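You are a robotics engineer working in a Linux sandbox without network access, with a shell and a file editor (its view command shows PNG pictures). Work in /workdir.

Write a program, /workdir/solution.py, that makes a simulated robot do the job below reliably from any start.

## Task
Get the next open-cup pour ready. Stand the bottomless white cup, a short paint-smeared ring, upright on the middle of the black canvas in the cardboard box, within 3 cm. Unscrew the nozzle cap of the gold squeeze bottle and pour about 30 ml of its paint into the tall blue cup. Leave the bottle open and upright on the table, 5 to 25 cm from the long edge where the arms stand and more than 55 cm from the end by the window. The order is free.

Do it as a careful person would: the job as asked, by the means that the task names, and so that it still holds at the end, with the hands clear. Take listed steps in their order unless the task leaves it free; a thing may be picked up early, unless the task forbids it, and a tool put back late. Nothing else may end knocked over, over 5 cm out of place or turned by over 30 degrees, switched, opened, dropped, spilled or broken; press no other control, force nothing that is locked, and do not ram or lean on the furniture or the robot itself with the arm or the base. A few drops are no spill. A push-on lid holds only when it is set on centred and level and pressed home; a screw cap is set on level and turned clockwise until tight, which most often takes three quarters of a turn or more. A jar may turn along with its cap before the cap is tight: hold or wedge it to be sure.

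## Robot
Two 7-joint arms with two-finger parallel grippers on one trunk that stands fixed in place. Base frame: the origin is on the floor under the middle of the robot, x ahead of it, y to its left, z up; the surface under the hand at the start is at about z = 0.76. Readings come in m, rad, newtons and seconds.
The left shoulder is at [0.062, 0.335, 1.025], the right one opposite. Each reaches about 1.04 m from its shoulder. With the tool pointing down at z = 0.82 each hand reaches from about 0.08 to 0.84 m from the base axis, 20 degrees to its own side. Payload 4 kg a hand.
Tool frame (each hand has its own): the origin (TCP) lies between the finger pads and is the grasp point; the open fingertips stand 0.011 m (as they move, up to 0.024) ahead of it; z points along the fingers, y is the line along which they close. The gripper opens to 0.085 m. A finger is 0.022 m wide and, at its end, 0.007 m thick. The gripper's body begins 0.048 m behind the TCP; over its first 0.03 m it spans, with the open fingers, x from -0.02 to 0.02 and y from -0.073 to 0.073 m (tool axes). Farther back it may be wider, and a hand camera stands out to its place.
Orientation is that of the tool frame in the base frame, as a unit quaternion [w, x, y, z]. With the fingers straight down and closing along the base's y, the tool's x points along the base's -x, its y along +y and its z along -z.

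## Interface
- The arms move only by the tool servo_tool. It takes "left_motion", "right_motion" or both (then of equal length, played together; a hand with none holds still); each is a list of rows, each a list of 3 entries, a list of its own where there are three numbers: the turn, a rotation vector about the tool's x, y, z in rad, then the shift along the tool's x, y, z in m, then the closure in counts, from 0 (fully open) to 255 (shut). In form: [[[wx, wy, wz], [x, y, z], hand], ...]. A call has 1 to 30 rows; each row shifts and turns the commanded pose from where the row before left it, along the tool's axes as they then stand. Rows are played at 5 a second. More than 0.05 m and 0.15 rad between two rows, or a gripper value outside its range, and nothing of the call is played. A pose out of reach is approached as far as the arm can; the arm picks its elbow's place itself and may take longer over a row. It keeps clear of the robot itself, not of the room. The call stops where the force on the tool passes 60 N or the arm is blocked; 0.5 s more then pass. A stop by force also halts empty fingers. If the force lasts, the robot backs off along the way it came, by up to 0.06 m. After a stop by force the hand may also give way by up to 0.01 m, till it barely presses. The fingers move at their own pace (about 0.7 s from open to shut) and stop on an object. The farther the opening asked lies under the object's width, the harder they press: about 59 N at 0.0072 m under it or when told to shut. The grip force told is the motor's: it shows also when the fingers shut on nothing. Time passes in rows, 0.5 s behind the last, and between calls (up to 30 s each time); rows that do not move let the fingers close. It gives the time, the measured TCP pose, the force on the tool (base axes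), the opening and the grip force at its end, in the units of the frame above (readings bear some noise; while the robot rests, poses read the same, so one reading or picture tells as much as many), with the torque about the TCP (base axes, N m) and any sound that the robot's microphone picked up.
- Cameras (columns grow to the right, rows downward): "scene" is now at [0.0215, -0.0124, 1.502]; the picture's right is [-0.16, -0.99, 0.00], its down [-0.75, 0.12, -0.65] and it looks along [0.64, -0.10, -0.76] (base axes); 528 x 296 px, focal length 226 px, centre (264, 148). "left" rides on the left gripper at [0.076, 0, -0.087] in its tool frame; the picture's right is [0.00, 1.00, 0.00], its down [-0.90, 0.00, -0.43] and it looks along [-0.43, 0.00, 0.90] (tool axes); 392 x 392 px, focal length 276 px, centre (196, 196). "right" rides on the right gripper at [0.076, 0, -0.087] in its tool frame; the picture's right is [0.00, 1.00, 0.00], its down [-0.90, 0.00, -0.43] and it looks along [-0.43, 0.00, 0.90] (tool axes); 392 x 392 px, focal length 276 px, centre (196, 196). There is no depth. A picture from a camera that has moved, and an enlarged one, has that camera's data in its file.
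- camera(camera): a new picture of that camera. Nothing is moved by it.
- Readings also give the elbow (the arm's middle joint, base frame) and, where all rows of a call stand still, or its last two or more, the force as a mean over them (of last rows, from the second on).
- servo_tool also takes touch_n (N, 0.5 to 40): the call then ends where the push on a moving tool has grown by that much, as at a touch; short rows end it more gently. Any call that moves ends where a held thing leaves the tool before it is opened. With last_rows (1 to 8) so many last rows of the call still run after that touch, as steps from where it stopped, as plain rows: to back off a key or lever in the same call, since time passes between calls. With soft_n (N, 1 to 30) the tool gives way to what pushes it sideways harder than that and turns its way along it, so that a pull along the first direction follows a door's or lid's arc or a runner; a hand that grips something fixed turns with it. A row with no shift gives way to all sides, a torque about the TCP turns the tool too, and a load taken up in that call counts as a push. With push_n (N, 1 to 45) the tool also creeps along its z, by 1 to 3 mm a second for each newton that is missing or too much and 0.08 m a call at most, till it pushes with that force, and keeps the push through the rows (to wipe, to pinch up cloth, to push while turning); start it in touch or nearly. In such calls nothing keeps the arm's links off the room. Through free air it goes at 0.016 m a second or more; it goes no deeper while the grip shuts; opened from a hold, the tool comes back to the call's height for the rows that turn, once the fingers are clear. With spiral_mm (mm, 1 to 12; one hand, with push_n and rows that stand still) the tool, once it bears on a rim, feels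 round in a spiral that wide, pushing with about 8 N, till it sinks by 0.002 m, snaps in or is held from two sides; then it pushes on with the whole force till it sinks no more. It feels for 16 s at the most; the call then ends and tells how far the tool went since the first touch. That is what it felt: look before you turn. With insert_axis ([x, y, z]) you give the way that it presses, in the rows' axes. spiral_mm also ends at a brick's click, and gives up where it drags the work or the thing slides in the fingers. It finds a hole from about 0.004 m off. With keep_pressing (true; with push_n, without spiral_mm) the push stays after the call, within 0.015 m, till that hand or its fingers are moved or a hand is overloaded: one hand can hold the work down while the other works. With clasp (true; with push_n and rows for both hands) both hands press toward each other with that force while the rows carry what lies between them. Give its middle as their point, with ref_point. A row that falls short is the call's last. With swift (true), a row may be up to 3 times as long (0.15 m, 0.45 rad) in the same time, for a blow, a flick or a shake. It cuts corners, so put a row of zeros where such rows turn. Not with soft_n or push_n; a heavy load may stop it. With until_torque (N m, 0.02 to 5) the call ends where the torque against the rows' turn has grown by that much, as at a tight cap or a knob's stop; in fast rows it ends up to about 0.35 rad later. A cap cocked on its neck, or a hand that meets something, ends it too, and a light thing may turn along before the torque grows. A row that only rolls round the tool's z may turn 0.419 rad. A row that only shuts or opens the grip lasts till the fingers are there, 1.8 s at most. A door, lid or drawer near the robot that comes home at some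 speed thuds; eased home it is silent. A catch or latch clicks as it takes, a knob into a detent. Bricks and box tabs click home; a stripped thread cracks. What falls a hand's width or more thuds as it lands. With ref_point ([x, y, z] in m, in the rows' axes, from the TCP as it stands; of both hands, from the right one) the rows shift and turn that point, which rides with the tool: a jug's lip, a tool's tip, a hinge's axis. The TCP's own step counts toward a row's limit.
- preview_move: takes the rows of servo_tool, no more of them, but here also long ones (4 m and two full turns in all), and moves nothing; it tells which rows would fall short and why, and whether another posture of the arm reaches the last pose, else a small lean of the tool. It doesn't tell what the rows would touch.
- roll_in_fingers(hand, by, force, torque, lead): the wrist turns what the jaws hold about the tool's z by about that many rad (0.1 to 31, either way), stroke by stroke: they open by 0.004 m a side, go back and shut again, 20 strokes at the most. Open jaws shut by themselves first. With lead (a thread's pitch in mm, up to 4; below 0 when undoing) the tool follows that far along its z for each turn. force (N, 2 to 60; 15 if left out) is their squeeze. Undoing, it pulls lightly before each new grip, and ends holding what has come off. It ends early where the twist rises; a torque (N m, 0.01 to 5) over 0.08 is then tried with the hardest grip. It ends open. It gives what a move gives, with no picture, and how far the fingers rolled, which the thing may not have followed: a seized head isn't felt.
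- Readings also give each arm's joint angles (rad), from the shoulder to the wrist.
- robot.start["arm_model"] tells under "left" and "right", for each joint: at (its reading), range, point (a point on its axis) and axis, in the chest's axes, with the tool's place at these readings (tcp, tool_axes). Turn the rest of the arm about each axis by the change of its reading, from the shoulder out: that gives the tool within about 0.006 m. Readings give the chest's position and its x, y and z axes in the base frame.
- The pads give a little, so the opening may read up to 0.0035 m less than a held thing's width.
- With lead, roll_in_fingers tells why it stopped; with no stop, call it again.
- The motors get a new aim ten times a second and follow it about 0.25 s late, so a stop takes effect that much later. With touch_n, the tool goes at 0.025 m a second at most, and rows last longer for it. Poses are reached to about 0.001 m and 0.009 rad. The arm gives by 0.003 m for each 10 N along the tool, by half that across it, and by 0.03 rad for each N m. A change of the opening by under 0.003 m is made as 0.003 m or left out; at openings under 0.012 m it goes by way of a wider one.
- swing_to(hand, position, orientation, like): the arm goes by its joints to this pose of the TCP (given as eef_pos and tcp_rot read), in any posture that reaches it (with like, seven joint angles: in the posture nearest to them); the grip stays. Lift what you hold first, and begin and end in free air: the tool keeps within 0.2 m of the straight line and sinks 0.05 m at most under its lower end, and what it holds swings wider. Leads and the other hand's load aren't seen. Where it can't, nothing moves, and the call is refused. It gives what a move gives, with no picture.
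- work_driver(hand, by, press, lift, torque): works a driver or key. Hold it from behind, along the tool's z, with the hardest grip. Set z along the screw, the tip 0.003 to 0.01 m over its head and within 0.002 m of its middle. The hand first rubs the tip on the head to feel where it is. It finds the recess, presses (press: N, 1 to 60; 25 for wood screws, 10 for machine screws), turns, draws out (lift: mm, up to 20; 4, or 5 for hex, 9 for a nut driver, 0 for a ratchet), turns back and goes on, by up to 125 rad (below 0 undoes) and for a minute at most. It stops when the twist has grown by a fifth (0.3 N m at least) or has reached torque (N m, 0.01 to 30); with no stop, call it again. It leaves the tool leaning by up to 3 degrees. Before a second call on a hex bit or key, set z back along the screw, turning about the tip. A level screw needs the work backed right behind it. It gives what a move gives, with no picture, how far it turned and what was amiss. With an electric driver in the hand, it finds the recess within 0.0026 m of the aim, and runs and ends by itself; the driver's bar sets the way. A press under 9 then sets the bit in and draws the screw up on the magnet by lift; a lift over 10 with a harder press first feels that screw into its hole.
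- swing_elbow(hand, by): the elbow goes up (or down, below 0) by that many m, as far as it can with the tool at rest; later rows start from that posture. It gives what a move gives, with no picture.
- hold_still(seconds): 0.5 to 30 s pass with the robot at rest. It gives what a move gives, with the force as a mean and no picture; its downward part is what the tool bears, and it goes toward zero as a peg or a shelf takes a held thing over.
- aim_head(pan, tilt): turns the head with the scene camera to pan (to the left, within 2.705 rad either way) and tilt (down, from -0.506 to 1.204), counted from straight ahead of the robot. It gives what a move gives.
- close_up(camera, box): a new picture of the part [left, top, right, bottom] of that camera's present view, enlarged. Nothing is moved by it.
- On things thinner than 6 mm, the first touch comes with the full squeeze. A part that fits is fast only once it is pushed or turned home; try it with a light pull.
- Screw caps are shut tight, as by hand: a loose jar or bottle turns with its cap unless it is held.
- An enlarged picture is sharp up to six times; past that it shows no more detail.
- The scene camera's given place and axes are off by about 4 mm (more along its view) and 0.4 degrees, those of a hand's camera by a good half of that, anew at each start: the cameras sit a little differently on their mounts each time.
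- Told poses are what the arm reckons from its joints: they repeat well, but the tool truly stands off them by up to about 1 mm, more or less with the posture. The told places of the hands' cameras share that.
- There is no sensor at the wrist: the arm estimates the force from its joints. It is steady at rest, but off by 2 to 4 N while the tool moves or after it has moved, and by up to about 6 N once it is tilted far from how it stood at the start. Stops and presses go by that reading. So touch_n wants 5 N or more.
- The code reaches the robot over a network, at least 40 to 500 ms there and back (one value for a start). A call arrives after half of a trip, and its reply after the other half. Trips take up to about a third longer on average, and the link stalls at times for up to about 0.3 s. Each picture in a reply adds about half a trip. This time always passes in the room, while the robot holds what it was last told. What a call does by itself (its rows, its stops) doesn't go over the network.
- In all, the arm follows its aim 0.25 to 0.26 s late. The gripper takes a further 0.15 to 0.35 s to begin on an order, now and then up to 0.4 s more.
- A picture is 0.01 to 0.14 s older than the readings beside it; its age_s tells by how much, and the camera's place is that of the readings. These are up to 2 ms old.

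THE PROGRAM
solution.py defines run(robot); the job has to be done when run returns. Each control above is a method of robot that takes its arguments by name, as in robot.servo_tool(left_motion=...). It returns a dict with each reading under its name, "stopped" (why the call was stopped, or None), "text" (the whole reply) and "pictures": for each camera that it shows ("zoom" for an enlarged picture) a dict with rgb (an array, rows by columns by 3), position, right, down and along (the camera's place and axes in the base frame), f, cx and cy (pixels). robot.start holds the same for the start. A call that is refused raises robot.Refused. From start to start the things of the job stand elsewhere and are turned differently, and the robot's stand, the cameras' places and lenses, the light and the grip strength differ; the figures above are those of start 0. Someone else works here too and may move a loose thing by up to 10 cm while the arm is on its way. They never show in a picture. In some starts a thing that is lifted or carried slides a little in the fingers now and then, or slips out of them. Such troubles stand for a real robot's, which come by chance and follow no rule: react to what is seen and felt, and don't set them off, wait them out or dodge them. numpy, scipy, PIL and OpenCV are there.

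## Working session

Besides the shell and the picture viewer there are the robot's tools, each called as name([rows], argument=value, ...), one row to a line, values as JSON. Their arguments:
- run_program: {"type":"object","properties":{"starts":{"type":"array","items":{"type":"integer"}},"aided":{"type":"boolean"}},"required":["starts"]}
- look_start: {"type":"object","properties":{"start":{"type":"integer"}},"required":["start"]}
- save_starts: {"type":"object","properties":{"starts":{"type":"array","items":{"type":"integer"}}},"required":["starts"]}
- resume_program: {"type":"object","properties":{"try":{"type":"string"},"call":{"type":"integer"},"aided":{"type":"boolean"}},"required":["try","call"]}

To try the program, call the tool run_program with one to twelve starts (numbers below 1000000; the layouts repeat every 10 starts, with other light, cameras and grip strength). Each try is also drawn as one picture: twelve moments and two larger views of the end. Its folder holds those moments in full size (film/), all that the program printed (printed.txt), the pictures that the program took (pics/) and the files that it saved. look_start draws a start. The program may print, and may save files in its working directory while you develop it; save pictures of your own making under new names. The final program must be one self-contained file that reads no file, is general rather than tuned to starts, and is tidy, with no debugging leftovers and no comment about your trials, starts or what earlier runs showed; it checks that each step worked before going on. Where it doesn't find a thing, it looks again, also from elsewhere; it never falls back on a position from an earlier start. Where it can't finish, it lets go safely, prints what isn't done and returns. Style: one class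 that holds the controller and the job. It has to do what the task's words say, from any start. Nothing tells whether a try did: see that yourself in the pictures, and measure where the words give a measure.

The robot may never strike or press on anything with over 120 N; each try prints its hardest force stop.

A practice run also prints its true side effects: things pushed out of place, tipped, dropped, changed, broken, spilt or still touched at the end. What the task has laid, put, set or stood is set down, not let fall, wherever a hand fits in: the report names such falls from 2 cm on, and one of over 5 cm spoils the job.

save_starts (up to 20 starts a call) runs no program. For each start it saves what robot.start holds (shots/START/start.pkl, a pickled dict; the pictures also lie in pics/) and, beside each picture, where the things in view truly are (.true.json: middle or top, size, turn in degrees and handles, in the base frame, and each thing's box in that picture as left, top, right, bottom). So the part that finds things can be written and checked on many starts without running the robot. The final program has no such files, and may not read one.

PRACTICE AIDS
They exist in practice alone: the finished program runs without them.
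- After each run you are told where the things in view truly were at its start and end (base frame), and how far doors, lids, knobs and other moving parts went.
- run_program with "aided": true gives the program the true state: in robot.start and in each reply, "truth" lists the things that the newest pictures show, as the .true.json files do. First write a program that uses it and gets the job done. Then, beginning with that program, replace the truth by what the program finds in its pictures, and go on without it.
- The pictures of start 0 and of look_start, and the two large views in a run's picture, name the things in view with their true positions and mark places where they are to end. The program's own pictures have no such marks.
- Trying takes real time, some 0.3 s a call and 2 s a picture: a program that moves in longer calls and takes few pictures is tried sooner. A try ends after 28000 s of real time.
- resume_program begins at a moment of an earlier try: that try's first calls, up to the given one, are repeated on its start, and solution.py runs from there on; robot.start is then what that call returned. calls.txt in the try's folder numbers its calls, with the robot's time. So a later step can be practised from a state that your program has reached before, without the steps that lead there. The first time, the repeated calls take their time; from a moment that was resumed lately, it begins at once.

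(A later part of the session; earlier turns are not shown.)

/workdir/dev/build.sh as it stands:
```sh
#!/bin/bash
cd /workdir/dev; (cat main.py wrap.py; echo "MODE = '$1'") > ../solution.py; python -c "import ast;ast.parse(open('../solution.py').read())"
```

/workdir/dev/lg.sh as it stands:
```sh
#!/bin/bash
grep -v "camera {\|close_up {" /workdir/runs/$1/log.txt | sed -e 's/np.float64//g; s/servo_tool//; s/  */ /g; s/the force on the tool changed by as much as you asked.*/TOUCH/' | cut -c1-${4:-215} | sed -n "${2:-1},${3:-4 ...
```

run_program(starts=[140,141,142,143,144,145,146,147,148,149,155,165])

```text
start 140: the program ran to its end; ended at 244 s after 159 calls; force stops 0; side effects: none; picture: runs/034_start140/film.png
truly, at the start (base frame, m): bottomless plastic cup middle [0.386, 0.329, 0.779], turned -85.0 degrees; wet black canvas middle [0.918, 0.047, 0.827], turned -48.0 degrees; gold paint bottle middle [0.437, -0.163, 0.839], turned 25.0 degrees; blue rinsing cup middle [0.44, 0.029, 0.815], turned -139.0 degrees; table front edge top [0.405, -0.15, 0.76], turned -90.0 degrees; gold paint bottle nozzle cap middle [0.437, -0.163, 0.928], turned 25.0 degrees
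truly, at the end (base frame, m): bottomless plastic cup middle [0.92, 0.044, 0.868], turned -53.0 degrees; wet black canvas middle [0.918, 0.047, 0.827], turned -47.0 degrees; gold paint bottle middle [0.426, -0.093, 0.839], turned 45.0 degrees; blue rinsing cup middle [0.44, 0.029, 0.815], turned -139.0 degrees; table front edge top [0.405, -0.15, 0.76], turned -90.0 degrees; black paint bottle nozzle cap middle [0.7, -0.502, 0.978], turned -105.0 degrees; black paint bottle middle [0.7, -0.502, 0.864], turned -105.0 degrees; white mixing cup middle [0.65, -0.61, 0.808], turned -90.0 degrees
truly, parts that move: paint spinner turns from 0 (shut) to 360 (open) degrees: -0 at the start, -0 to 0.8 on the way, 0.8 at the end
The blue cup holds about 30 ml.
The job is done.

start 141: the program ran to its end; ended at 283 s after 174 calls; force stops 0; side effects: none; picture: runs/034_start141/film.png
truly, at the start (base frame, m): bottomless plastic cup middle [0.442, 0.029, 0.779], turned 128.0 degrees; wet black canvas middle [0.917, -0.053, 0.827], turned -48.0 degrees; gold paint bottle middle [0.447, -0.452, 0.839], turned 21.0 degrees; blue rinsing cup middle [0.371, -0.135, 0.815], turned 165.0 degrees; table front edge top [0.405, -0.25, 0.76], turned -90.0 degrees; gold paint bottle nozzle cap middle [0.447, -0.452, 0.928], turned 21.0 degrees
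truly, at the end (base frame, m): bottomless plastic cup middle [0.916, -0.052, 0.868], turned 168.0 degrees; wet black canvas middle [0.918, -0.053, 0.827], turned -48.0 degrees; gold paint bottle middle [0.363, -0.249, 0.839], turned 61.0 degrees; blue rinsing cup middle [0.371, -0.135, 0.815], turned 165.0 degrees; table front edge top [0.405, -0.25, 0.76], turned -90.0 degrees; black paint bottle nozzle cap middle [0.7, -0.609, 0.978], turned -105.0 degrees; black paint bottle middle [0.7, -0.609, 0.864], turned -105.0 degrees
truly, parts that move: paint spinner turns from 0 (shut) to 360 (open) degrees: -0 at the start, -0 to 0.1 on the way, 0 at the end
The blue cup holds about 29 ml.
The job is done.

start 142: the program ran to its end; ended at 257 s after 165 calls; force stops 0; side effects: none; picture: runs/034_start142/film.png
truly, at the start (base frame, m): bottomless plastic cup middle [0.467, 0.422, 0.779], turned -176.0 degrees; wet black canvas middle [0.918, -0.003, 0.827], turned -48.0 degrees; gold paint bottle middle [0.458, -0.101, 0.839], turned 75.0 degrees; blue rinsing cup middle [0.322, 0.12, 0.815], turned -85.0 degrees; table front edge top [0.405, -0.2, 0.76], turned -90.0 degrees; gold paint bottle nozzle cap middle [0.458, -0.101, 0.928], turned 75.0 degrees; black paint bottle nozzle cap middle [0.7, -0.457, 0.978], turned -105.0 degrees
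truly, at the end (base frame, m): bottomless plastic cup middle [0.916, -0.003, 0.868], turned -162.0 degrees; wet black canvas middle [0.917, -0.003, 0.827], turned -48.0 degrees; gold paint bottle middle [0.427, -0.07, 0.839], turned 75.0 degrees; blue rinsing cup middle [0.322, 0.12, 0.815], turned -85.0 degrees; table front edge top [0.405, -0.2, 0.76], turned -90.0 degrees; black paint bottle nozzle cap middle [0.7, -0.457, 0.978], turned -105.0 degrees; black paint bottle middle [0.7, -0.457, 0.864], turned -105.0 degrees
truly, parts that move: paint spinner turns from 0 (shut) to 360 (open) degrees: -0 at the start, -0.8 to -0 on the way, -0.8 at the end
The blue cup holds about 30 ml.
The job is done.

start 143: the program ran to its end; ended at 258 s after 161 calls; force stops 0; side effects: none; picture: runs/034_start143/film.png
truly, at the start (base frame, m): bottomless plastic cup middle [0.384, 0.336, 0.779], turned 76.0 degrees; wet black canvas middle [0.918, 0.047, 0.827], turned -48.0 degrees; gold paint bottle middle [0.362, -0.232, 0.839], turned 98.0 degrees; blue rinsing cup middle [0.388, 0.067, 0.815], turned 172.0 degrees; table front edge top [0.405, -0.15, 0.76], turned -90.0 degrees; gold paint bottle nozzle cap middle [0.362, -0.232, 0.928], turned 98.0 degrees; black paint bottle nozzle cap middle [0.661, -0.45, 0.978], turned -105.0 degrees; black paint bottle middle [0.661, -0.45, 0.864], turned -105.0 degrees
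truly, at the end (base frame, m): bottomless plastic cup middle [0.922, 0.051, 0.868], turned 106.0 degrees; wet black canvas middle [0.918, 0.047, 0.827], turned -47.0 degrees; gold paint bottle middle [0.427, -0.221, 0.839], turned 106.0 degrees; blue rinsing cup middle [0.388, 0.067, 0.815], turned 172.0 degrees; table front edge top [0.405, -0.15, 0.76], turned -90.0 degrees; black paint bottle nozzle cap middle [0.661, -0.45, 0.978], turned -105.0 degrees; black paint bottle middle [0.661, -0.45, 0.864], turned -105.0 degrees; white mixing cup middle [0.65, -0.61, 0.808], turned -90.0 degrees
truly, parts that move: paint spinner turns from 0 (shut) to 360 (open) degrees: -0 at the start, -0 to 0.4 on the way, 0.3 at the end
The blue cup holds about 29 ml.
The job is done.

start 144: the program ran to its end; ended at 331 s after 172 calls; force stops 0; side effects: none; picture: runs/034_start144/film.png
truly, at the start (base frame, m): bottomless plastic cup middle [0.554, 0.163, 0.779], turned -152.0 degrees; wet black canvas middle [0.967, -0.003, 0.827], turned -48.0 degrees; gold paint bottle middle [0.404, -0.318, 0.839], turned -131.0 degrees; blue rinsing cup middle [0.38, -0.013, 0.815], turned -179.0 degrees; table front edge top [0.455, -0.2, 0.76], turned -90.0 degrees; gold paint bottle nozzle cap middle [0.404, -0.318, 0.928], turned -131.0 degrees; black paint bottle nozzle cap middle [0.75, -0.448, 0.978], turned -105.0 degrees; black paint bottle middle [0.75, -0.448, 0.864], turned -105.0 degrees
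truly, at the end (base frame, m): bottomless plastic cup middle [0.971, -0.004, 0.868], turned -179.0 degrees; wet black canvas middle [0.967, -0.003, 0.827], turned -48.0 degrees; gold paint bottle middle [0.479, -0.116, 0.839], turned -122.0 degrees; blue rinsing cup middle [0.38, -0.013, 0.815], turned -179.0 degrees; table front edge top [0.455, -0.2, 0.76], turned -90.0 degrees; black paint bottle nozzle cap middle [0.75, -0.448, 0.978], turned -105.0 degrees; black paint bottle middle [0.75, -0.448, 0.864], turned -105.0 degrees
truly, parts that move: paint spinner turns from 0 (shut) to 360 (open) degrees: -0 at the start, -0.3 to -0 on the way, -0.3 at the end
The blue cup holds about 31 ml.
The job is done.

start 145: the program ran to its end; ended at 327 s after 177 calls; force stops 0; side effects: none; picture: runs/034_start145/film.png
truly, at the start (base frame, m): bottomless plastic cup middle [0.288, 0.269, 0.779], turned -170.0 degrees; wet black canvas middle [0.868, -0.053, 0.827], turned -48.0 degrees; gold paint bottle middle [0.413, -0.493, 0.839], turned 146.0 degrees; blue rinsing cup middle [0.359, -0.11, 0.815], turned -48.0 degrees; table front edge top [0.355, -0.25, 0.76], turned -90.0 degrees; gold paint bottle nozzle cap middle [0.413, -0.493, 0.928], turned 146.0 degrees; black paint bottle nozzle cap middle [0.692, -0.55, 0.978], turned -105.0 degrees
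truly, at the end (base frame, m): bottomless plastic cup middle [0.868, -0.048, 0.868], turned -127.0 degrees; wet black canvas middle [0.868, -0.053, 0.827], turned -47.0 degrees; gold paint bottle middle [0.378, -0.23, 0.839], turned 170.0 degrees; blue rinsing cup middle [0.359, -0.11, 0.815], turned -48.0 degrees; table front edge top [0.355, -0.25, 0.76], turned -90.0 degrees; black paint bottle nozzle cap middle [0.692, -0.55, 0.978], turned -105.0 degrees; black paint bottle middle [0.692, -0.55, 0.864], turned -105.0 degrees
truly, parts that move: paint spinner turns from 0 (shut) to 360 (open) degrees: -0 at the start, -0 to 0.2 on the way, 0.2 at the end
place_ring: the ring is no longer where it was
The blue cup holds about 31 ml.
The job is done.

start 146: the program ran to its end; ended at 278 s after 164 calls; force stops 0; side effects: none; picture: runs/034_start146/film.png
truly, at the start (base frame, m): bottomless plastic cup middle [0.449, 0.114, 0.779], turned -105.0 degrees; wet black canvas middle [0.868, 0.047, 0.827], turned -48.0 degrees; gold paint bottle middle [0.341, -0.166, 0.839], turned 20.0 degrees; blue rinsing cup middle [0.261, 0.194, 0.815], turned 112.0 degrees; gold paint bottle nozzle cap middle [0.341, -0.166, 0.928], turned 20.0 degrees; black paint bottle nozzle cap middle [0.65, -0.494, 0.978], turned -105.0 degrees
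truly, at the end (base frame, m): bottomless plastic cup middle [0.869, 0.047, 0.868], turned -133.0 degrees; wet black canvas middle [0.867, 0.046, 0.827], turned -48.0 degrees; gold paint bottle middle [0.374, -0.102, 0.839], turned 43.0 degrees; blue rinsing cup middle [0.261, 0.194, 0.815], turned 112.0 degrees; table front edge top [0.355, -0.15, 0.76], turned -90.0 degrees; black paint bottle nozzle cap middle [0.65, -0.494, 0.978], turned -105.0 degrees; black paint bottle middle [0.65, -0.494, 0.864], turned -105.0 degrees; white mixing cup middle [0.6, -0.61, 0.808], turned -90.0 degrees
truly, parts that move: paint spinner turns from 0 (shut) to 360 (open) degrees: -0 at the start, -0.4 to -0 on the way, -0.4 at the end
The blue cup holds about 29 ml.
The job is done.

start 147: the program ran to its end; ended at 305 s after 151 calls; force stops 0; side effects: none; picture: runs/034_start147/film.png
truly, at the start (base frame, m): bottomless plastic cup middle [0.311, 0.228, 0.779], turned 114.0 degrees; wet black canvas middle [0.918, 0.047, 0.827], turned -48.0 degrees; gold paint bottle middle [0.503, 0.001, 0.839], turned 133.0 degrees; blue rinsing cup middle [0.33, 0.336, 0.815], turned 85.0 degrees; table front edge top [0.405, -0.15, 0.76], turned -90.0 degrees; gold paint bottle nozzle cap middle [0.503, 0.001, 0.928], turned 133.0 degrees
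truly, at the end (base frame, m): bottomless plastic cup middle [0.921, 0.047, 0.868], turned 38.0 degrees; wet black canvas middle [0.917, 0.047, 0.827], turned -48.0 degrees; gold paint bottle middle [0.429, 0.027, 0.839], turned 165.0 degrees; blue rinsing cup middle [0.33, 0.336, 0.815], turned 85.0 degrees; table front edge top [0.405, -0.15, 0.76], turned -90.0 degrees; black paint bottle nozzle cap middle [0.7, -0.36, 0.978], turned -105.0 degrees; black paint bottle middle [0.7, -0.36, 0.864], turned -105.0 degrees; white mixing cup middle [0.65, -0.61, 0.808], turned -90.0 degrees
truly, parts that move: paint spinner turns from 0 (shut) to 360 (open) degrees: -0 at the start, -1 to -0 on the way, -0.7 at the end
The blue cup holds about 29 ml.
The job is done.

start 148: the program ran to its end; ended at 257 s after 169 calls; force stops 0; side effects: none; picture: runs/034_start148/film.png
truly, at the start (base frame, m): bottomless plastic cup middle [0.406, 0.308, 0.779], turned 42.0 degrees; wet black canvas middle [0.867, -0.003, 0.827], turned -48.0 degrees; gold paint bottle middle [0.356, -0.217, 0.839], turned 89.0 degrees; blue rinsing cup middle [0.315, -0.016, 0.815], turned 110.0 degrees; table front edge top [0.355, -0.2, 0.76], turned -90.0 degrees; gold paint bottle nozzle cap middle [0.356, -0.217, 0.928], turned 89.0 degrees
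truly, at the end (base frame, m): bottomless plastic cup middle [0.868, -0.004, 0.868], turned 82.0 degrees; wet black canvas middle [0.868, -0.003, 0.827], turned -47.0 degrees; gold paint bottle middle [0.376, -0.112, 0.839], turned 99.0 degrees; blue rinsing cup middle [0.315, -0.016, 0.815], turned 110.0 degrees; table front edge top [0.355, -0.2, 0.76], turned -90.0 degrees; black paint bottle nozzle cap middle [0.65, -0.531, 0.978], turned -105.0 degrees; black paint bottle middle [0.65, -0.531, 0.864], turned -105.0 degrees; white mixing cup middle [0.6, -0.66, 0.808], turned -90.0 degrees
truly, parts that move: paint spinner turns from 0 (shut) to 360 (open) degrees: -0 at the start, -0 to 0.9 on the way, 0.9 at the end
place_ring: the ring is no longer where it was
The blue cup holds about 30 ml.
The job is done.

start 149: the program ran to its end; ended at 569 s after 202 calls; force stops 0; side effects: none; picture: runs/034_start149/film.png
truly, at the start (base frame, m): bottomless plastic cup middle [0.463, 0.165, 0.779], turned 156.0 degrees; wet black canvas middle [0.868, 0.047, 0.827], turned -48.0 degrees; gold paint bottle middle [0.33, -0.369, 0.839], turned 70.0 degrees; blue rinsing cup middle [0.456, -0.128, 0.815], turned -1.0 degrees; table front edge top [0.355, -0.15, 0.76], turned -90.0 degrees; gold paint bottle nozzle cap middle [0.33, -0.369, 0.928], turned 70.0 degrees; black paint bottle nozzle cap middle [0.562, -0.45, 0.978], turned -105.0 degrees; cardboard splash box middle [0.847, 0.075, 0.871], turned -90.0 degrees; black paint bottle middle [0.562, -0.45, 0.864], turned -105.0 degrees; paint spinner middle [0.85, 0.05, 0.795], turned to -0.0 degrees (shut 0.0, open 360.0)
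truly, at the end (base frame, m): bottomless plastic cup middle [0.863, 0.046, 0.868], turned 128.0 degrees; wet black canvas middle [0.868, 0.047, 0.827], turned -48.0 degrees; gold paint bottle middle [0.374, -0.216, 0.839], turned -60.0 degrees; blue rinsing cup middle [0.456, -0.128, 0.815], turned -1.0 degrees; table front edge top [0.355, -0.15, 0.76], turned -90.0 degrees; black paint bottle nozzle cap middle [0.562, -0.45, 0.978], turned -105.0 degrees; black paint bottle middle [0.562, -0.45, 0.864], turned -105.0 degrees; gold paint bottle nozzle cap middle [0.374, -0.216, 0.931], turned -124.0 degrees; white mixing cup middle [0.6, -0.61, 0.808], turned -90.0 degrees; turquoise paint bottle nozzle cap middle [0.802, -0.51, 0.928], turned -102.0 degrees
truly, parts that move: paint spinner turns from 0 (shut) to 360 (open) degrees: -0 at the start, -0.2 to -0 on the way, -0.2 at the end
open_bottle: the cap slipped out of the fingers
The bottle slid in the fingers and is gripped anew.
pour: the bottle has slid in the fingers, or its mouth is not seen
pour: the cap did not come off
pour: the fingers met the cap from above
pour: the fingers met the cap from above
pour: the fingers met the cap from above
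pour: the fingers met the cap from above
leave_bottle: the bottle is no longer where it was
The blue cup holds about 0 ml.
Not done: pouring.

start 155: the program ran to its end; ended at 267 s after 179 calls; force stops 0; side effects: none; picture: runs/034_start155/film.png
truly, at the start (base frame, m): bottomless plastic cup middle [0.288, 0.269, 0.779], turned -170.0 degrees; wet black canvas middle [0.867, -0.053, 0.827], turned -48.0 degrees; gold paint bottle middle [0.413, -0.493, 0.839], turned 146.0 degrees; blue rinsing cup middle [0.359, -0.11, 0.815], turned -48.0 degrees; table front edge top [0.355, -0.25, 0.76], turned -90.0 degrees; gold paint bottle nozzle cap middle [0.413, -0.493, 0.928], turned 146.0 degrees; black paint bottle nozzle cap middle [0.692, -0.55, 0.978], turned -105.0 degrees; black paint bottle middle [0.692, -0.55, 0.864], turned -105.0 degrees
truly, at the end (base frame, m): bottomless plastic cup middle [0.875, -0.053, 0.868], turned -108.0 degrees; wet black canvas middle [0.867, -0.054, 0.827], turned -49.0 degrees; gold paint bottle middle [0.37, -0.227, 0.839], turned 169.0 degrees; blue rinsing cup middle [0.359, -0.11, 0.815], turned -48.0 degrees; table front edge top [0.355, -0.25, 0.76], turned -90.0 degrees; black paint bottle nozzle cap middle [0.692, -0.55, 0.978], turned -105.0 degrees; black paint bottle middle [0.692, -0.55, 0.864], turned -105.0 degrees
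truly, parts that move: paint spinner turns from 0 (shut) to 360 (open) degrees: -0 at the start, -1.2 to -0 on the way, -1.2 at the end
The blue cup holds about 29 ml.
The job is done.

start 165: the program ran to its end; ended at 309 s after 202 calls; force stops 1, the hardest at 73 N; side effects: gold bottle tipped; gold bottle was dropped, not set down; picture: runs/034_start165/film.png
truly, at the start (base frame, m): bottomless plastic cup middle [0.288, 0.269, 0.779], turned -170.0 degrees; wet black canvas middle [0.867, -0.053, 0.827], turned -48.0 degrees; gold paint bottle middle [0.413, -0.493, 0.839], turned 146.0 degrees; blue rinsing cup middle [0.359, -0.11, 0.815], turned -48.0 degrees; table front edge top [0.355, -0.25, 0.76], turned -90.0 degrees; gold paint bottle nozzle cap middle [0.413, -0.493, 0.928], turned 146.0 degrees; black paint bottle nozzle cap middle [0.692, -0.55, 0.978], turned -105.0 degrees; black paint bottle middle [0.692, -0.55, 0.864], turned -105.0 degrees
truly, at the end (base frame, m): bottomless plastic cup middle [0.866, -0.052, 0.868], turned -111.0 degrees; wet black canvas middle [0.868, -0.053, 0.827], turned -48.0 degrees; gold paint bottle middle [0.388, 0.316, 0.786], turned 168.0 degrees; blue rinsing cup middle [0.359, -0.11, 0.815], turned -48.0 degrees; table front edge top [0.355, -0.25, 0.76], turned -90.0 degrees; black paint bottle nozzle cap middle [0.692, -0.55, 0.978], turned -105.0 degrees; black paint bottle middle [0.692, -0.55, 0.864], turned -105.0 degrees
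truly, parts that move: paint spinner turns from 0 (shut) to 360 (open) degrees: -0 at the start, -0 to 0.2 on the way, 0 at the end
leave_bottle: the right hand did not get where it should (stopped in row 17 (left hand): the force on the tool passed its limit at 73 N (the readings are from after the stop) (hand on the other arm); the commanded pose is now the measured one)
leave_bottle: the right hand did not get where it should (stopped in row 4 (right hand): the arm was blocked; the commanded pose is now the measured one)
leave_bottle: the right hand did not get where it should (stopped in row 2 (right hand): the arm was blocked (upper arm on something outside); the commanded pose is now the measured one)
leave_bottle: swing_elbow was refused: 0.46732050899725197 is not a number from -0.4 to 0.4
leave_bottle: the right hand did not get where it should (stopped in row 1 (right hand): the arm was blocked (upper arm on something outside); the commanded pose is now the measured one)
leave_bottle: swing_elbow was refused: 0.46782234724947325 is not a number from -0.4 to 0.4
The blue cup holds about 30 ml.
Not done: leaving the bottle in its place.
```

```bash
cd /workdir/runs; head -c 1500 034_start165/calls.txt; echo; echo ...; sed -n '150,205p' 034_start165/calls.txt | cut -c1-260; ls 034_start165 034_start165/film; ls 034_start165/pics | tail -20
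```

```text
1 12.2 s swing_to
2 13.3 s servo_tool
3 26.9 s swing_to
4 28.4 s aim_head
5 28.4 s camera
6 28.7 s camera
7 29.0 s close_up
8 29.1 s camera
9 29.3 s close_up
10 29.5 s camera
11 29.6 s close_up
12 30.2 s camera
13 30.6 s close_up
14 30.7 s camera
15 32.5 s swing_to
16 33.4 s servo_tool
17 35.3 s servo_tool
18 35.4 s camera
19 36.5 s servo_tool
20 36.6 s camera
21 37.5 s servo_tool
22 40.9 s servo_tool
23 42.9 s servo_tool
24 43.8 s servo_tool
25 45.2 s servo_tool
26 47.6 s servo_tool
27 50.6 s servo_tool
28 50.7 s camera
29 53.8 s servo_tool
30 55.8 s servo_tool
31 58.5 s servo_tool
32 60.0 s servo_tool
33 62.3 s servo_tool
34 63.9 s servo_tool
35 64.0 s camera
36 66.1 s servo_tool
37 66.2 s camera
38 71.0 s swing_to
39 71.1 s camera
40 71.3 s close_up
41 71.5 s camera
42 72.8 s servo_tool
43 74.4 s swing_to
44 75.4 s servo_tool
45 77.4 s servo_tool
46 77.5 s camera
47 78.8 s servo_tool
48 78.9 s camera
49 81.0 s servo_tool
50 83.1 s servo_tool
51 83.9 s servo_tool
52 84.0 s camera
53 84.5 s camera
54 86.7 s servo_tool
55 86.8 s camera
56 89.1 s servo_tool
57 92.2 s servo_tool
58 94.2 s swing_elbow
59 94.3 s camera
60 96.5 s servo_tool
61 99.2 s servo_tool
62 100.7 s servo_tool
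63 102.3 s servo_tool
64 102.4 s camera
65 104.2 s servo_tool
66 106.2 s servo_tool
67 107.0 s servo_tool
68 107.0 s camera
69 119.2 s swing_to
70 122.3 s servo_tool
71 123.7 s servo_tool
72 126.3 s servo_tool
73 127.5 s servo_tool
74 128.3 s servo_tool
75 154.2 s roll_in_fingers
76 155.6 s servo_tool

...
150 216.6 s servo_tool
151 216.7 s close_up
152 217.6 s servo_tool
153 217.7 s close_up
154 218.6 s servo_tool
155 218.7 s close_up
156 219.6 s servo_tool
157 219.7 s close_up
158 220.6 s servo_tool
159 220.7 s close_up
160 222.8 s servo_tool
161 226.0 s hold_still
162 226.1 s close_up
163 232.1 s servo_tool
164 235.1 s hold_still
165 235.2 s close_up
166 240.9 s servo_tool
167 244.1 s hold_still
168 244.2 s close_up
169 249.9 s servo_tool
170 253.0 s hold_still
171 253.1 s close_up
172 255.8 s servo_tool
173 255.9 s camera
174 256.5 s camera
175 258.1 s servo_tool
176 263.9 s servo_tool
177 265.8 s servo_tool
178 276.8 s swing_to
179 276.9 s camera
180 277.6 s camera
181 279.4 s servo_tool
182 281.0 s servo_tool
183 281.1 s camera
184 281.9 s camera
185 283.6 s servo_tool
186 284.5 s servo_tool
187 284.6 s camera
188 285.2 s camera
189 286.8 s servo_tool
190 287.0 s camera
191 287.6 s camera
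192 289.1 s servo_tool
193 289.9 s servo_tool
194 290.1 s camera
195 290.7 s camera
196 292.2 s servo_tool
197 293.4 s servo_tool
198 294.8 s servo_tool
199 296.2 s servo_tool
200 309.0 s swing_to
034_start165:
calls.txt
film
film.png
pics
printed.txt
solution.py

034_start165/film:
00_0s.png
01_29s.png
02_31s.png
03_56s.png
04_72s.png
05_92s.png
06_126s.png
07_168s.png
08_209s.png
09_256s.png
10_285s.png
11_309s.png
204_right.json
204_right.png
205_scene.json
205_scene.png
208_right.json
208_right.png
209_scene.json
209_scene.png
212_right.json
212_right.png
213_scene.json
213_scene.png
215_right.json
215_right.png
216_scene.json
216_scene.png
219_right.json
219_right.png
220_scene.json
220_scene.png
```

View /workdir/runs/034_start165/film.png

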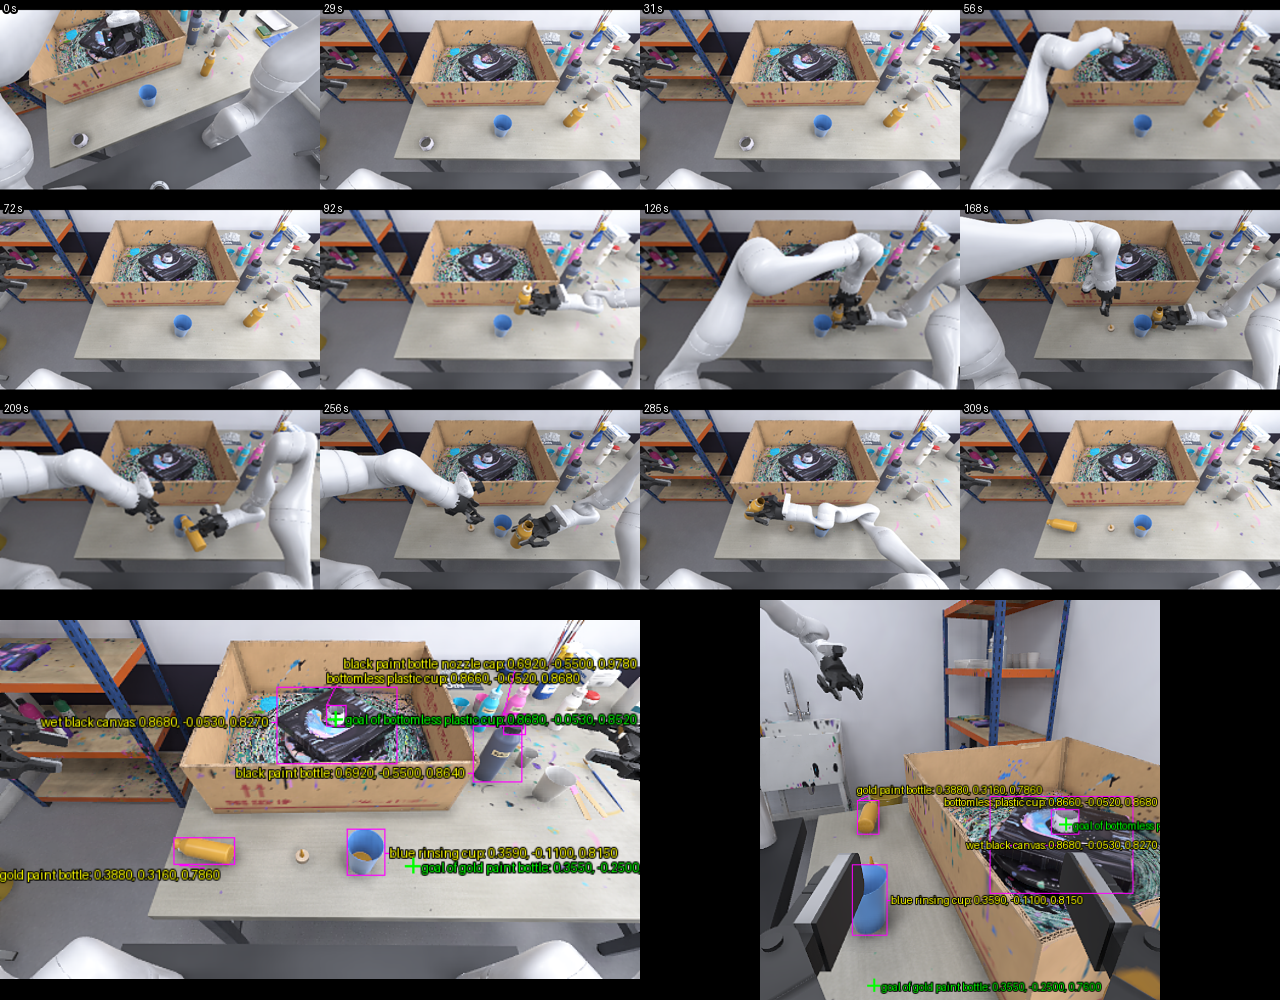

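View /workdir/runs/034_start149/film.png

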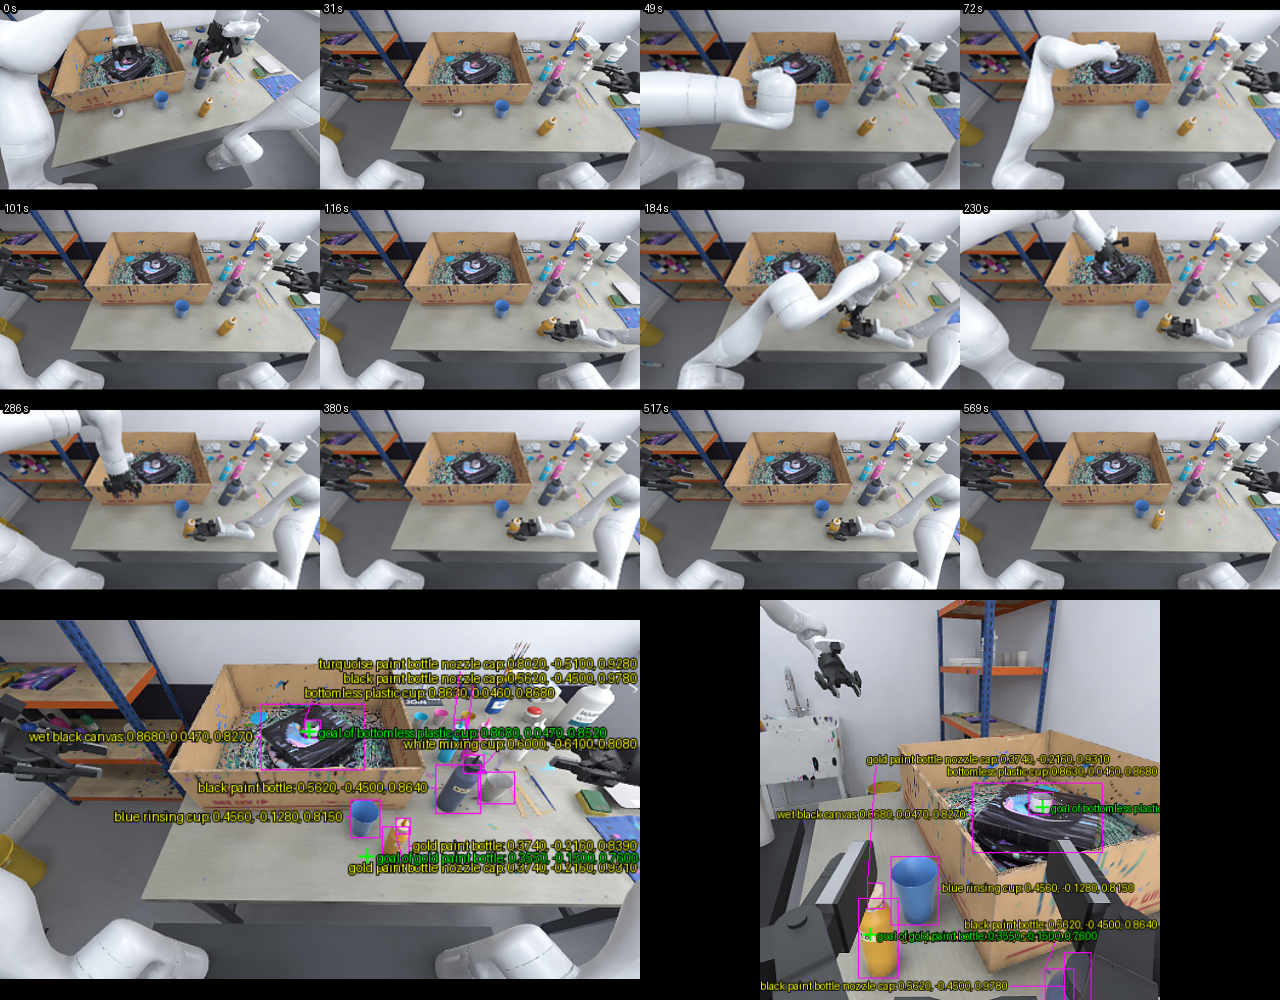

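```bash
cd /workdir/dev; ./build.sh pour; cd ../runs; sed -n '58,150p' 034_start149/calls.txt | awk '{printf "%s:%s:%s ", $1,$2,$4}'; echo; ls 034_start149/pics | grep png | sed -n '15,60p' | tr '\n' ' '
```

```text
58:122.1:servo_tool 59:123.8:swing_elbow 60:124.0:camera 61:127.3:servo_tool 62:128.9:servo_tool 63:130.6:servo_tool 64:130.9:camera 65:133.0:servo_tool 66:135.1:servo_tool 67:136.1:servo_tool 68:136.3:camera 69:147.6:swing_to 70:151.0:servo_tool 71:152.6:servo_tool 72:155.4:servo_tool 73:157.2:servo_tool 74:158.2:servo_tool 75:184.4:roll_in_fingers 76:186.0:servo_tool 77:187.6:servo_tool 78:189.3:servo_tool 79:202.9:swing_to 80:203.2:camera 81:203.9:camera 82:204.5:camera 83:205.2:camera 84:205.9:camera 85:217.2:swing_to 86:217.5:camera 87:219.2:servo_tool 88:219.4:camera 89:221.2:servo_tool 90:222.5:servo_tool 91:224.1:servo_tool 92:225.8:servo_tool 93:226.0:camera 94:228.3:servo_tool 95:229.9:servo_tool 96:230.8:servo_tool 97:231.1:camera 98:233.1:servo_tool 99:233.4:camera 100:235.8:servo_tool 101:237.6:servo_tool 102:237.8:camera 103:239.7:servo_tool 104:239.9:camera 105:241.0:servo_tool 106:241.2:camera 107:242.7:servo_tool 108:244.1:servo_tool 109:254.5:swing_to 110:254.8:camera 111:255.5:camera 112:258.8:servo_tool 113:260.0:servo_tool 114:260.2:camera 115:263.6:servo_tool 116:265.1:servo_tool 117:266.9:servo_tool 118:267.2:camera 119:269.4:servo_tool 120:271.9:servo_tool 121:272.8:servo_tool 122:273.1:camera 123:286.0:swing_to 124:289.0:servo_tool 125:290.3:servo_tool 126:293.1:servo_tool 127:295.2:servo_tool 128:296.1:servo_tool 129:313.4:roll_in_fingers 130:331.8:roll_in_fingers 131:356.9:roll_in_fingers 132:358.6:servo_tool 133:360.6:servo_tool 134:380.2:swing_to 135:380.5:camera 136:392.1:swing_to 137:395.0:servo_tool 138:396.4:servo_tool 139:399.2:servo_tool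 140:401.1:servo_tool 141:412.6:swing_to 142:412.9:camera 143:424.3:swing_to 144:427.3:servo_tool 145:428.3:servo_tool 146:431.2:servo_tool 147:433.1:servo_tool 148:446.1:swing_to 149:446.4:camera 150:457.3:swing_to 
023_left.png 034_left.png 044_left.png 047_left.png 050_scene.png 051_zoom.png 052_scene.png 058_right.png 060_right.png 065_right.png 066_scene.png 068_right.png 073_right.png 078_right.png 082_right.png 098_right.png 099_right.png 100_right.png 101_right.png 102_scene.png 105_left.png 107_right.png 112_right.png 117_right.png 119_right.png 122_right.png 124_left.png 126_right.png 131_right.png 132_scene.png 135_right.png 139_right.png 144_right.png 162_right.png 170_right.png 178_right.png 186_right.png 194_right.png 195_scene.png 197_right.png 200_right.png 204_right.png 207_scene.png 208_zoom.png 209_scene.png 214_right.png 
```

run_program(starts=[149,165], aided=true)

```text
start 149: the program ran to its end; ended at 345 s after 182 calls; force stops 0; side effects: none; picture: runs/035_start149/film.png
truly, at the start (base frame, m): bottomless plastic cup middle [0.463, 0.165, 0.779], turned 156.0 degrees; wet black canvas middle [0.868, 0.047, 0.827], turned -48.0 degrees; gold paint bottle middle [0.33, -0.369, 0.839], turned 70.0 degrees; blue rinsing cup middle [0.456, -0.128, 0.815], turned -1.0 degrees; table front edge top [0.355, -0.15, 0.76], turned -90.0 degrees; gold paint bottle nozzle cap middle [0.33, -0.369, 0.928], turned 70.0 degrees; black paint bottle nozzle cap middle [0.562, -0.45, 0.978], turned -105.0 degrees; cardboard splash box middle [0.847, 0.075, 0.871], turned -90.0 degrees; black paint bottle middle [0.562, -0.45, 0.864], turned -105.0 degrees; paint spinner middle [0.85, 0.05, 0.795], turned to -0.0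 degrees (shut 0.0, open 360.0)
truly, at the end (base frame, m): bottomless plastic cup middle [0.863, 0.046, 0.868], turned 127.0 degrees; wet black canvas middle [0.868, 0.046, 0.827], turned -48.0 degrees; gold paint bottle middle [0.316, -0.14, 0.839], turned 75.0 degrees; blue rinsing cup middle [0.456, -0.128, 0.815], turned -1.0 degrees; table front edge top [0.355, -0.15, 0.76], turned -90.0 degrees; black paint bottle nozzle cap middle [0.562, -0.45, 0.978], turned -105.0 degrees; black paint bottle middle [0.562, -0.45, 0.864], turned -105.0 degrees; white mixing cup middle [0.6, -0.61, 0.808], turned -90.0 degrees; turquoise paint bottle nozzle cap middle [0.802, -0.51, 0.928], turned -102.0 degrees
truly, parts that move: paint spinner turns from 0 (shut) to 360 (open) degrees: -0 at the start, -0.4 to -0 on the way, -0.4 at the end
The blue cup holds about 30 ml.
The job is done.

start 165: the program ran to its end; ended at 313 s after 202 calls; force stops 0; side effects: none; picture: runs/035_start165/film.png
truly, at the start (base frame, m): bottomless plastic cup middle [0.288, 0.269, 0.779], turned -170.0 degrees; wet black canvas middle [0.867, -0.053, 0.827], turned -48.0 degrees; gold paint bottle middle [0.413, -0.493, 0.839], turned 146.0 degrees; blue rinsing cup middle [0.359, -0.11, 0.815], turned -48.0 degrees; table front edge top [0.355, -0.25, 0.76], turned -90.0 degrees; gold paint bottle nozzle cap middle [0.413, -0.493, 0.928], turned 146.0 degrees; black paint bottle nozzle cap middle [0.692, -0.55, 0.978], turned -105.0 degrees; black paint bottle middle [0.692, -0.55, 0.864], turned -105.0 degrees
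truly, at the end (base frame, m): bottomless plastic cup middle [0.866, -0.051, 0.868], turned -112.0 degrees; wet black canvas middle [0.868, -0.053, 0.827], turned -48.0 degrees; gold paint bottle middle [0.351, 0.262, 0.839], turned 135.0 degrees; blue rinsing cup middle [0.359, -0.11, 0.815], turned -48.0 degrees; table front edge top [0.355, -0.25, 0.76], turned -90.0 degrees; black paint bottle nozzle cap middle [0.692, -0.55, 0.978], turned -105.0 degrees; black paint bottle middle [0.692, -0.55, 0.864], turned -105.0 degrees
truly, parts that move: paint spinner turns from 0 (shut) to 360 (open) degrees: -0 at the start, -0.4 to -0 on the way, -0.2 at the end
place_ring: the ring is no longer where it was
The blue cup holds about 29 ml.
The job is done.
```

```bash
cd /workdir/runs; grep "table" 035_start165/log.txt | head -2; grep -v "camera {\|close_up {\|aim_head\|flow\|stream" 035_start165/log.txt | sed -e 's/np.float64//g; s/servo_tool//; s/  */ /g; s/F \[[^]]*\]//' | cut -c1-190 | sed -n '/take_bottle/,$p' | grep -v "dash\|hold_still\|settled" | head -90
```

```text
    table True 0.226 0.01 [-0.79  0.43] 0.30700000000000016
65 93.1 hold_bottle>take_bottle>move right [0.4132, -0.4955, 0.8345] q [-1.35 1.36 -0.39 1.52 2.47 -1.53 -0.46] el 1.1128  op 0.0751 0.1 
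66 95.1 take_bottle>take>grip right [0.4132, -0.4956, 0.8347] q [-1.35 1.36 -0.39 1.52 2.47 -1.53 -0.46] el 1.1139  op 0.0509 57.9 
67 95.9 take_bottle>take>grip right [0.4132, -0.4956, 0.8347] q [-1.35 1.36 -0.39 1.52 2.47 -1.53 -0.46] el 1.1139  op 0.0509 57.9 
 seat [ 0.1914 1. 0.004 -0. 0.1244] True
 spot cup [ 0.3606 -0.1113] [0.95] err [ 1.5827 -1.3397] true [ 0.359 -0.11 0.815]
 MOVED gold paint bottle [0.414, -0.494, 0.839] -> [0.414, -0.494, 0.87] tilt 0
 MOVED gold paint bottle nozzle cap [0.415, -0.494, 0.929] -> [0.415, -0.494, 0.959] tilt 0
70 98.7 carry_bottle>lift_bottle>move right [0.4128, -0.4957, 0.8652] q [-1.36 1.3 -0.42 1.56 2.46 -1.53 -0.5 ] el 1.139  op 0.0509 57.5 
 seat [ 0.1884 1. 0.004 -0. 0.1276] True
 MOVED gold paint bottle [0.414, -0.494, 0.869] -> [0.414, -0.493, 0.979] tilt 0
 MOVED gold paint bottle nozzle cap [0.415, -0.494, 0.959] -> [0.415, -0.494, 1.068] tilt 0
72 101.0 stand_bottle>carry_bottle>move right [0.4133, -0.4957, 0.9744] q [-1.39 1.07 -0.47 1.65 2.38 -1.61 -0.61] el 1.229  op 0.0509 57.4 
 MOVED gold paint bottle [0.414, -0.493, 0.979] -> [0.405, -0.188, 0.979] tilt 0
 MOVED gold paint bottle nozzle cap [0.415, -0.494, 1.068] -> [0.405, -0.188, 1.068] tilt 0
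73 104.3 stand_bottle>carry_bottle>move right [0.4049, -0.1901, 0.9748] q [-0.92 1.06 -0.67 2.05 2.25 -1.18 -0.45] el 1.2341  op 0.0499 55.1 
74 106.0 stand_bottle>carry_bottle>raise_elbow swing_elbow right [0.4047, -0.1897, 0.9748] q [-0.62 0.92 -0.22 2.06 2.08 -1.49 -0.23] el 1.2801  op 0.0499 54.9 
 seat [ 0.2047 1. 0.004 -0.0015 0.1347] True
 MOVED gold paint bottle [0.405, -0.187, 0.979] -> [0.405, -0.188, 0.871] tilt 0
 MOVED gold paint bottle nozzle cap [0.405, -0.187, 1.068] -> [0.406, -0.189, 0.96] tilt 0
76 108.3 stand_bottle>set_down>move right [0.4049, -0.1906, 0.8664] q [-0.61 1.21 -0.19 1.97 2.11 -1.4 -0.07] el 1.1751  op 0.0499 54.8 
 MOVED gold paint bottle [0.405, -0.188, 0.871] -> [0.405, -0.187, 0.839] tilt 0
 MOVED gold paint bottle nozzle cap [0.406, -0.189, 0.96] -> [0.405, -0.188, 0.929] tilt 0
77 111.1 bring_bottle_into_reach>stand_bottle>set_down right [0.4048, -0.19, 0.8349] q [-0.6 1.29 -0.18 1.92 2.11 -1.38 -0.04] el 1.1431  op 0.0499 54.8 stopped in row 10 (right hand): the f
78 112.3 leave_standing>release>grip right [0.4048, -0.19, 0.8349] q [-0.6 1.29 -0.18 1.92 2.11 -1.38 -0.04] el 1.1431  op 0.0751 0.1 
79 113.9 regrip>leave_standing>move right [0.4051, -0.2505, 0.8349] q [-0.68 1.28 -0.12 1.82 2.22 -1.5 -0.11] el 1.1471  op 0.0751 0.1 
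 spot bottle [ 0.405 -0.1921] [0.75] err [ 0.01 -5.0869] true [ 0.405 -0.187 0.839]
81 115.9 regrip>take_bottle>move right [0.4047, -0.191, 0.8346] q [-0.6 1.29 -0.18 1.91 2.12 -1.39 -0.04] el 1.143  op 0.0751 0.0 
82 117.8 take_bottle>take>grip right [0.4047, -0.1913, 0.8347] q [-0.6 1.29 -0.18 1.91 2.13 -1.39 -0.04] el 1.143  op 0.0499 57.8 
83 118.6 take_bottle>take>grip right [0.4047, -0.1913, 0.8347] q [-0.6 1.29 -0.18 1.91 2.13 -1.39 -0.04] el 1.143  op 0.0499 57.5 
 seat [0.2358 1. 0.004 0.0015 0.1485] True
85 132.0 open_bottle>unscrew>swing swing_to left [0.3599, 0.15, 1.0799] q [ 0.54 0.1 0. 1.65 0. 1.4 -0.55] el 1.4441  op 0.0852 0.1 
86 135.0 open_bottle>unscrew>move left [0.4045, -0.1924, 0.9808] q [ 0.96 0.84 -0.08 0.79 0.06 1.51 -1.02] el 1.3069  op 0.0852 0.0 
87 136.2 open_bottle>unscrew>grip left [0.4055, -0.1914, 0.9806] q [ 0.96 0.83 -0.08 0.8 0.06 1.51 -1.02] el 1.3079  op 0.0605 0.2 
88 138.9 open_bottle>unscrew left [0.404, -0.1914, 0.9279] q [ 0.95 0.86 -0.08 0.92 0.06 1.37 -1.02] el 1.3001  op 0.0605 0.1 
89 140.3 open_bottle>unscrew>grip left [0.4047, -0.1892, 0.9293] q [ 0.95 0.86 -0.08 0.92 0.06 1.37 -1.02] el 1.3011  op 0.0367 16.2 
90 141.1 open_bottle>unscrew>grip left [0.4047, -0.1892, 0.9293] q [ 0.95 0.86 -0.08 0.92 0.06 1.38 -1.02] el 1.3011  op 0.0367 16.2 
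 MOVED gold paint bottle nozzle cap [0.405, -0.189, 0.929] -> [0.405, -0.187, 0.937] tilt 0
91 167.2 open_bottle>unscrew roll_in_fingers left [0.4046, -0.1871, 0.9379] q [ 1.13 0.84 0.37 0.95 -0.28 1.39 -2.76] el 1.304  op 0.0367 58.0 it has come off its thread and is still held , 
 MOVED gold paint bottle nozzle cap [0.405, -0.187, 0.937] -> [0.405, -0.186, 0.974] tilt 0
92 168.6 open_bottle>unscrew>move left [0.4047, -0.1868, 0.9754] q [ 1.12 0.82 0.37 0.86 -0.27 1.49 -2.77] el 1.309  op 0.0367 58.8 
 spot cup [ 0.3611 -0.1127] [0.93] err [ 2.1431 -2.6737] true [ 0.359 -0.11 0.815]
 MOVED gold paint bottle nozzle cap [0.405, -0.187, 0.974] -> [0.376, 0.05, 0.974] tilt 1
94 171.0 open_bottle>put_aside>move left [0.3761, 0.0493, 0.9751] q [ 0.94 0.34 0.3 1.7 -0.12 1.12 -2.02] el 1.4209  op 0.0367 58.8 
 MOVED gold paint bottle nozzle cap [0.376, 0.05, 0.974] -> [0.378, 0.052, 0.817] tilt 1
95 173.2 put_aside>set_down>move left [0.3782, 0.0513, 0.8178] q [ 0.88 0.58 0.24 1.92 -0.23 0.67 -1.92] el 1.375  op 0.0367 58.7 
 MOVED gold paint bottle nozzle cap [0.378, 0.052, 0.817] -> [0.376, 0.051, 0.783] tilt 1
96 176.1 open_bottle>put_aside>set_down left [0.3765, 0.0505, 0.784] q [ 0.87 0.65 0.22 1.94 -0.25 0.58 -1.9 ] el 1.3582  op 0.0367 58.6 stopped in row 11 (left hand): the force on the tool 
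97 177.5 put_aside>release>grip left [0.3766, 0.0505, 0.7839] q [ 0.87 0.65 0.22 1.94 -0.25 0.58 -1.9 ] el 1.358  op 0.0605 0.0 
98 179.3 open_bottle>put_aside>move left [0.3762, 0.0498, 0.9759] q [ 0.95 0.34 0.32 1.7 -0.12 1.12 -2.01] el 1.4211  op 0.0605 0.0 
 seat [0.2357 0. 0.003 0.003 0.1219] False
 seat [0.2355 0. 0.003 0.0045 0.1222] False
 seat [0.2354 0. 0.003 0.0045 0.1225] False
 spot cup [ 0.3609 -0.1126] [0.95] err [ 1.915 -2.579] true [ 0.359 -0.11 0.815]
 pour plan (110, 1, 110)
103 182.8 pour>lift_clear>move left [0.3771, 0.0501, 1.1194] q [ 0.95 0.26 0.32 1.33 -0.09 1.56 -2.05] el 1.4309  op 0.0605 0.1 
104 191.6 pour>swing swing_to left [0.3174, 0.0075, 1.1353] q [ 0.72 -0.14 0.04 1.88 -0.38 0.9 0.71] el 1.4411  op 0.0605 0.0 
 spot cup [ 0.3585 -0.1095] [0.95] err [-0.4945 0.5046] true [ 0.359 -0.11 0.815]
 MOVED gold paint bottle [0.405, -0.187, 0.839] -> [0.405, -0.187, 0.87] tilt 0
106 193.0 carry_bottle>lift_bottle>move right [0.4049, -0.1917, 0.8656] q [-0.6 1.21 -0.19 1.96 2.12 -1.41 -0.08] el 1.1738  op 0.0499 57.7 
 seat [0.2298 0. 0.003 0.003 0.1226] False
 MOVED gold paint bottle [0.405, -0.187, 0.87] -> [0.405, -0.187, 0.978] tilt 0
108 195.4 pour>carry_bottle>move right [0.4047, -0.1913, 0.9742] q [-0.63 0.93 -0.23 2.05 2.09 -1.49 -0.24] el 1.278  op 0.0499 57.7 
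 MOVED gold paint bottle [0.405, -0.187, 0.978] -> [0.248, -0.154, 0.979] tilt 0
109 197.4 pour>carry_bottle>move right [0.2498, -0.1579, 0.9755] q [-0.56 0.91 -0.24 2.27 2.34 -1.41 -0.12] el 1.2831  op 0.0499 57.3 
 seat [0.2412 0. 0.003 0.0015 0.1291] False
111 199.4 pour>move left [0.3142, 0.0102, 1.0347] q [ 0.74 -0.06 0.07 2.16 -0.57 0.59 0.96] el 1.4449  op 0.0605 0.0 
 spot cup [ 0.3578 -0.1093] [0.96] err [-1.1695 0.6817] true [ 0.359 -0.11 0.815]
 MOVED gold paint bottle [0.249, -0.154, 0.979] -> [0.245, -0.148, 0.978] tilt 0
113 200.5 pour>tilt_to>move right [0.246, -0.1516, 0.9742] q [-0.56 0.92 -0.25 2.29 2.33 -1.39 -0.1 ] el 1.2811  op 0.0499 57.3 
 seat [0.2421 0. 0.003 0.003 0.1343] False
 MOVED gold paint bottle [0.245, -0.147, 0.978] -> [0.29, -0.133, 0.928] tilt 50
115 203.2 pour>tilt_to>move right [0.289, -0.1375, 0.9248] q [-0.34 1.04 -0.07 2.15 2.22 -1.5 -0.88] el 1.2391  op 0.0499 58.2 
 seat [0.2144 0. 0.003 0.003 0.1302] False
 empty [0.7605 0.0295 0.278 ] (array([ 0.05, -0.29]), 0.86, array([760.52, 29.46, 0.36]), 1.0)
 MOVED gold paint bottle [0.29, -0.133, 0.928] -> [0.285, -0.135, 0.925] tilt 60
 MOVED gold paint bottle [0.285, -0.135, 0.925] -> [0.284, -0.134, 0.923] tilt 63
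 MOVED gold paint bottle [0.284, -0.134, 0.923] -> [0.283, -0.136, 0.921] tilt 65
 MOVED gold paint bottle [0.281, -0.135, 0.92] -> [0.281, -0.135, 0.918] tilt 70
 MOVED gold paint bottle [0.282, -0.136, 0.917] -> [0.281, -0.136, 0.916] tilt 75
 MOVED gold paint bottle [0.281, -0.136, 0.915] -> [0.281, -0.136, 0.914] tilt 80
 MOVED gold paint bottle [0.28, -0.136, 0.914] -> [0.281, -0.136, 0.915] tilt 85
 MOVED gold paint bottle [0.281, -0.136, 0.915] -> [0.281, -0.135, 0.915] tilt 88
 MOVED gold paint bottle [0.282, -0.136, 0.915] -> [0.283, -0.136, 0.919] tilt 92
 MOVED gold paint bottle [0.283, -0.135, 0.919] -> [0.283, -0.135, 0.921] tilt 95
 MOVED gold paint bottle [0.283, -0.135, 0.921] -> [0.284, -0.135, 0.925] tilt 98
 MOVED gold paint bottle [0.285, -0.135, 0.925] -> [0.283, -0.135, 0.922] tilt 95
 MOVED gold paint bottle [0.283, -0.135, 0.922] -> [0.283, -0.136, 0.919] tilt 93
 MOVED gold paint bottle [0.286, -0.134, 0.93] -> [0.285, -0.135, 0.925] tilt 60
 MOVED gold paint bottle [0.285, -0.135, 0.925] -> [0.245, -0.149, 0.98] tilt 0
186 269.2 pour>tilt_to>move right [0.2463, -0.153, 0.9756] q [-0.56 0.92 -0.25 2.29 2.33 -1.4 -0.1 ] el 1.2818  op 0.0499 56.6 
```

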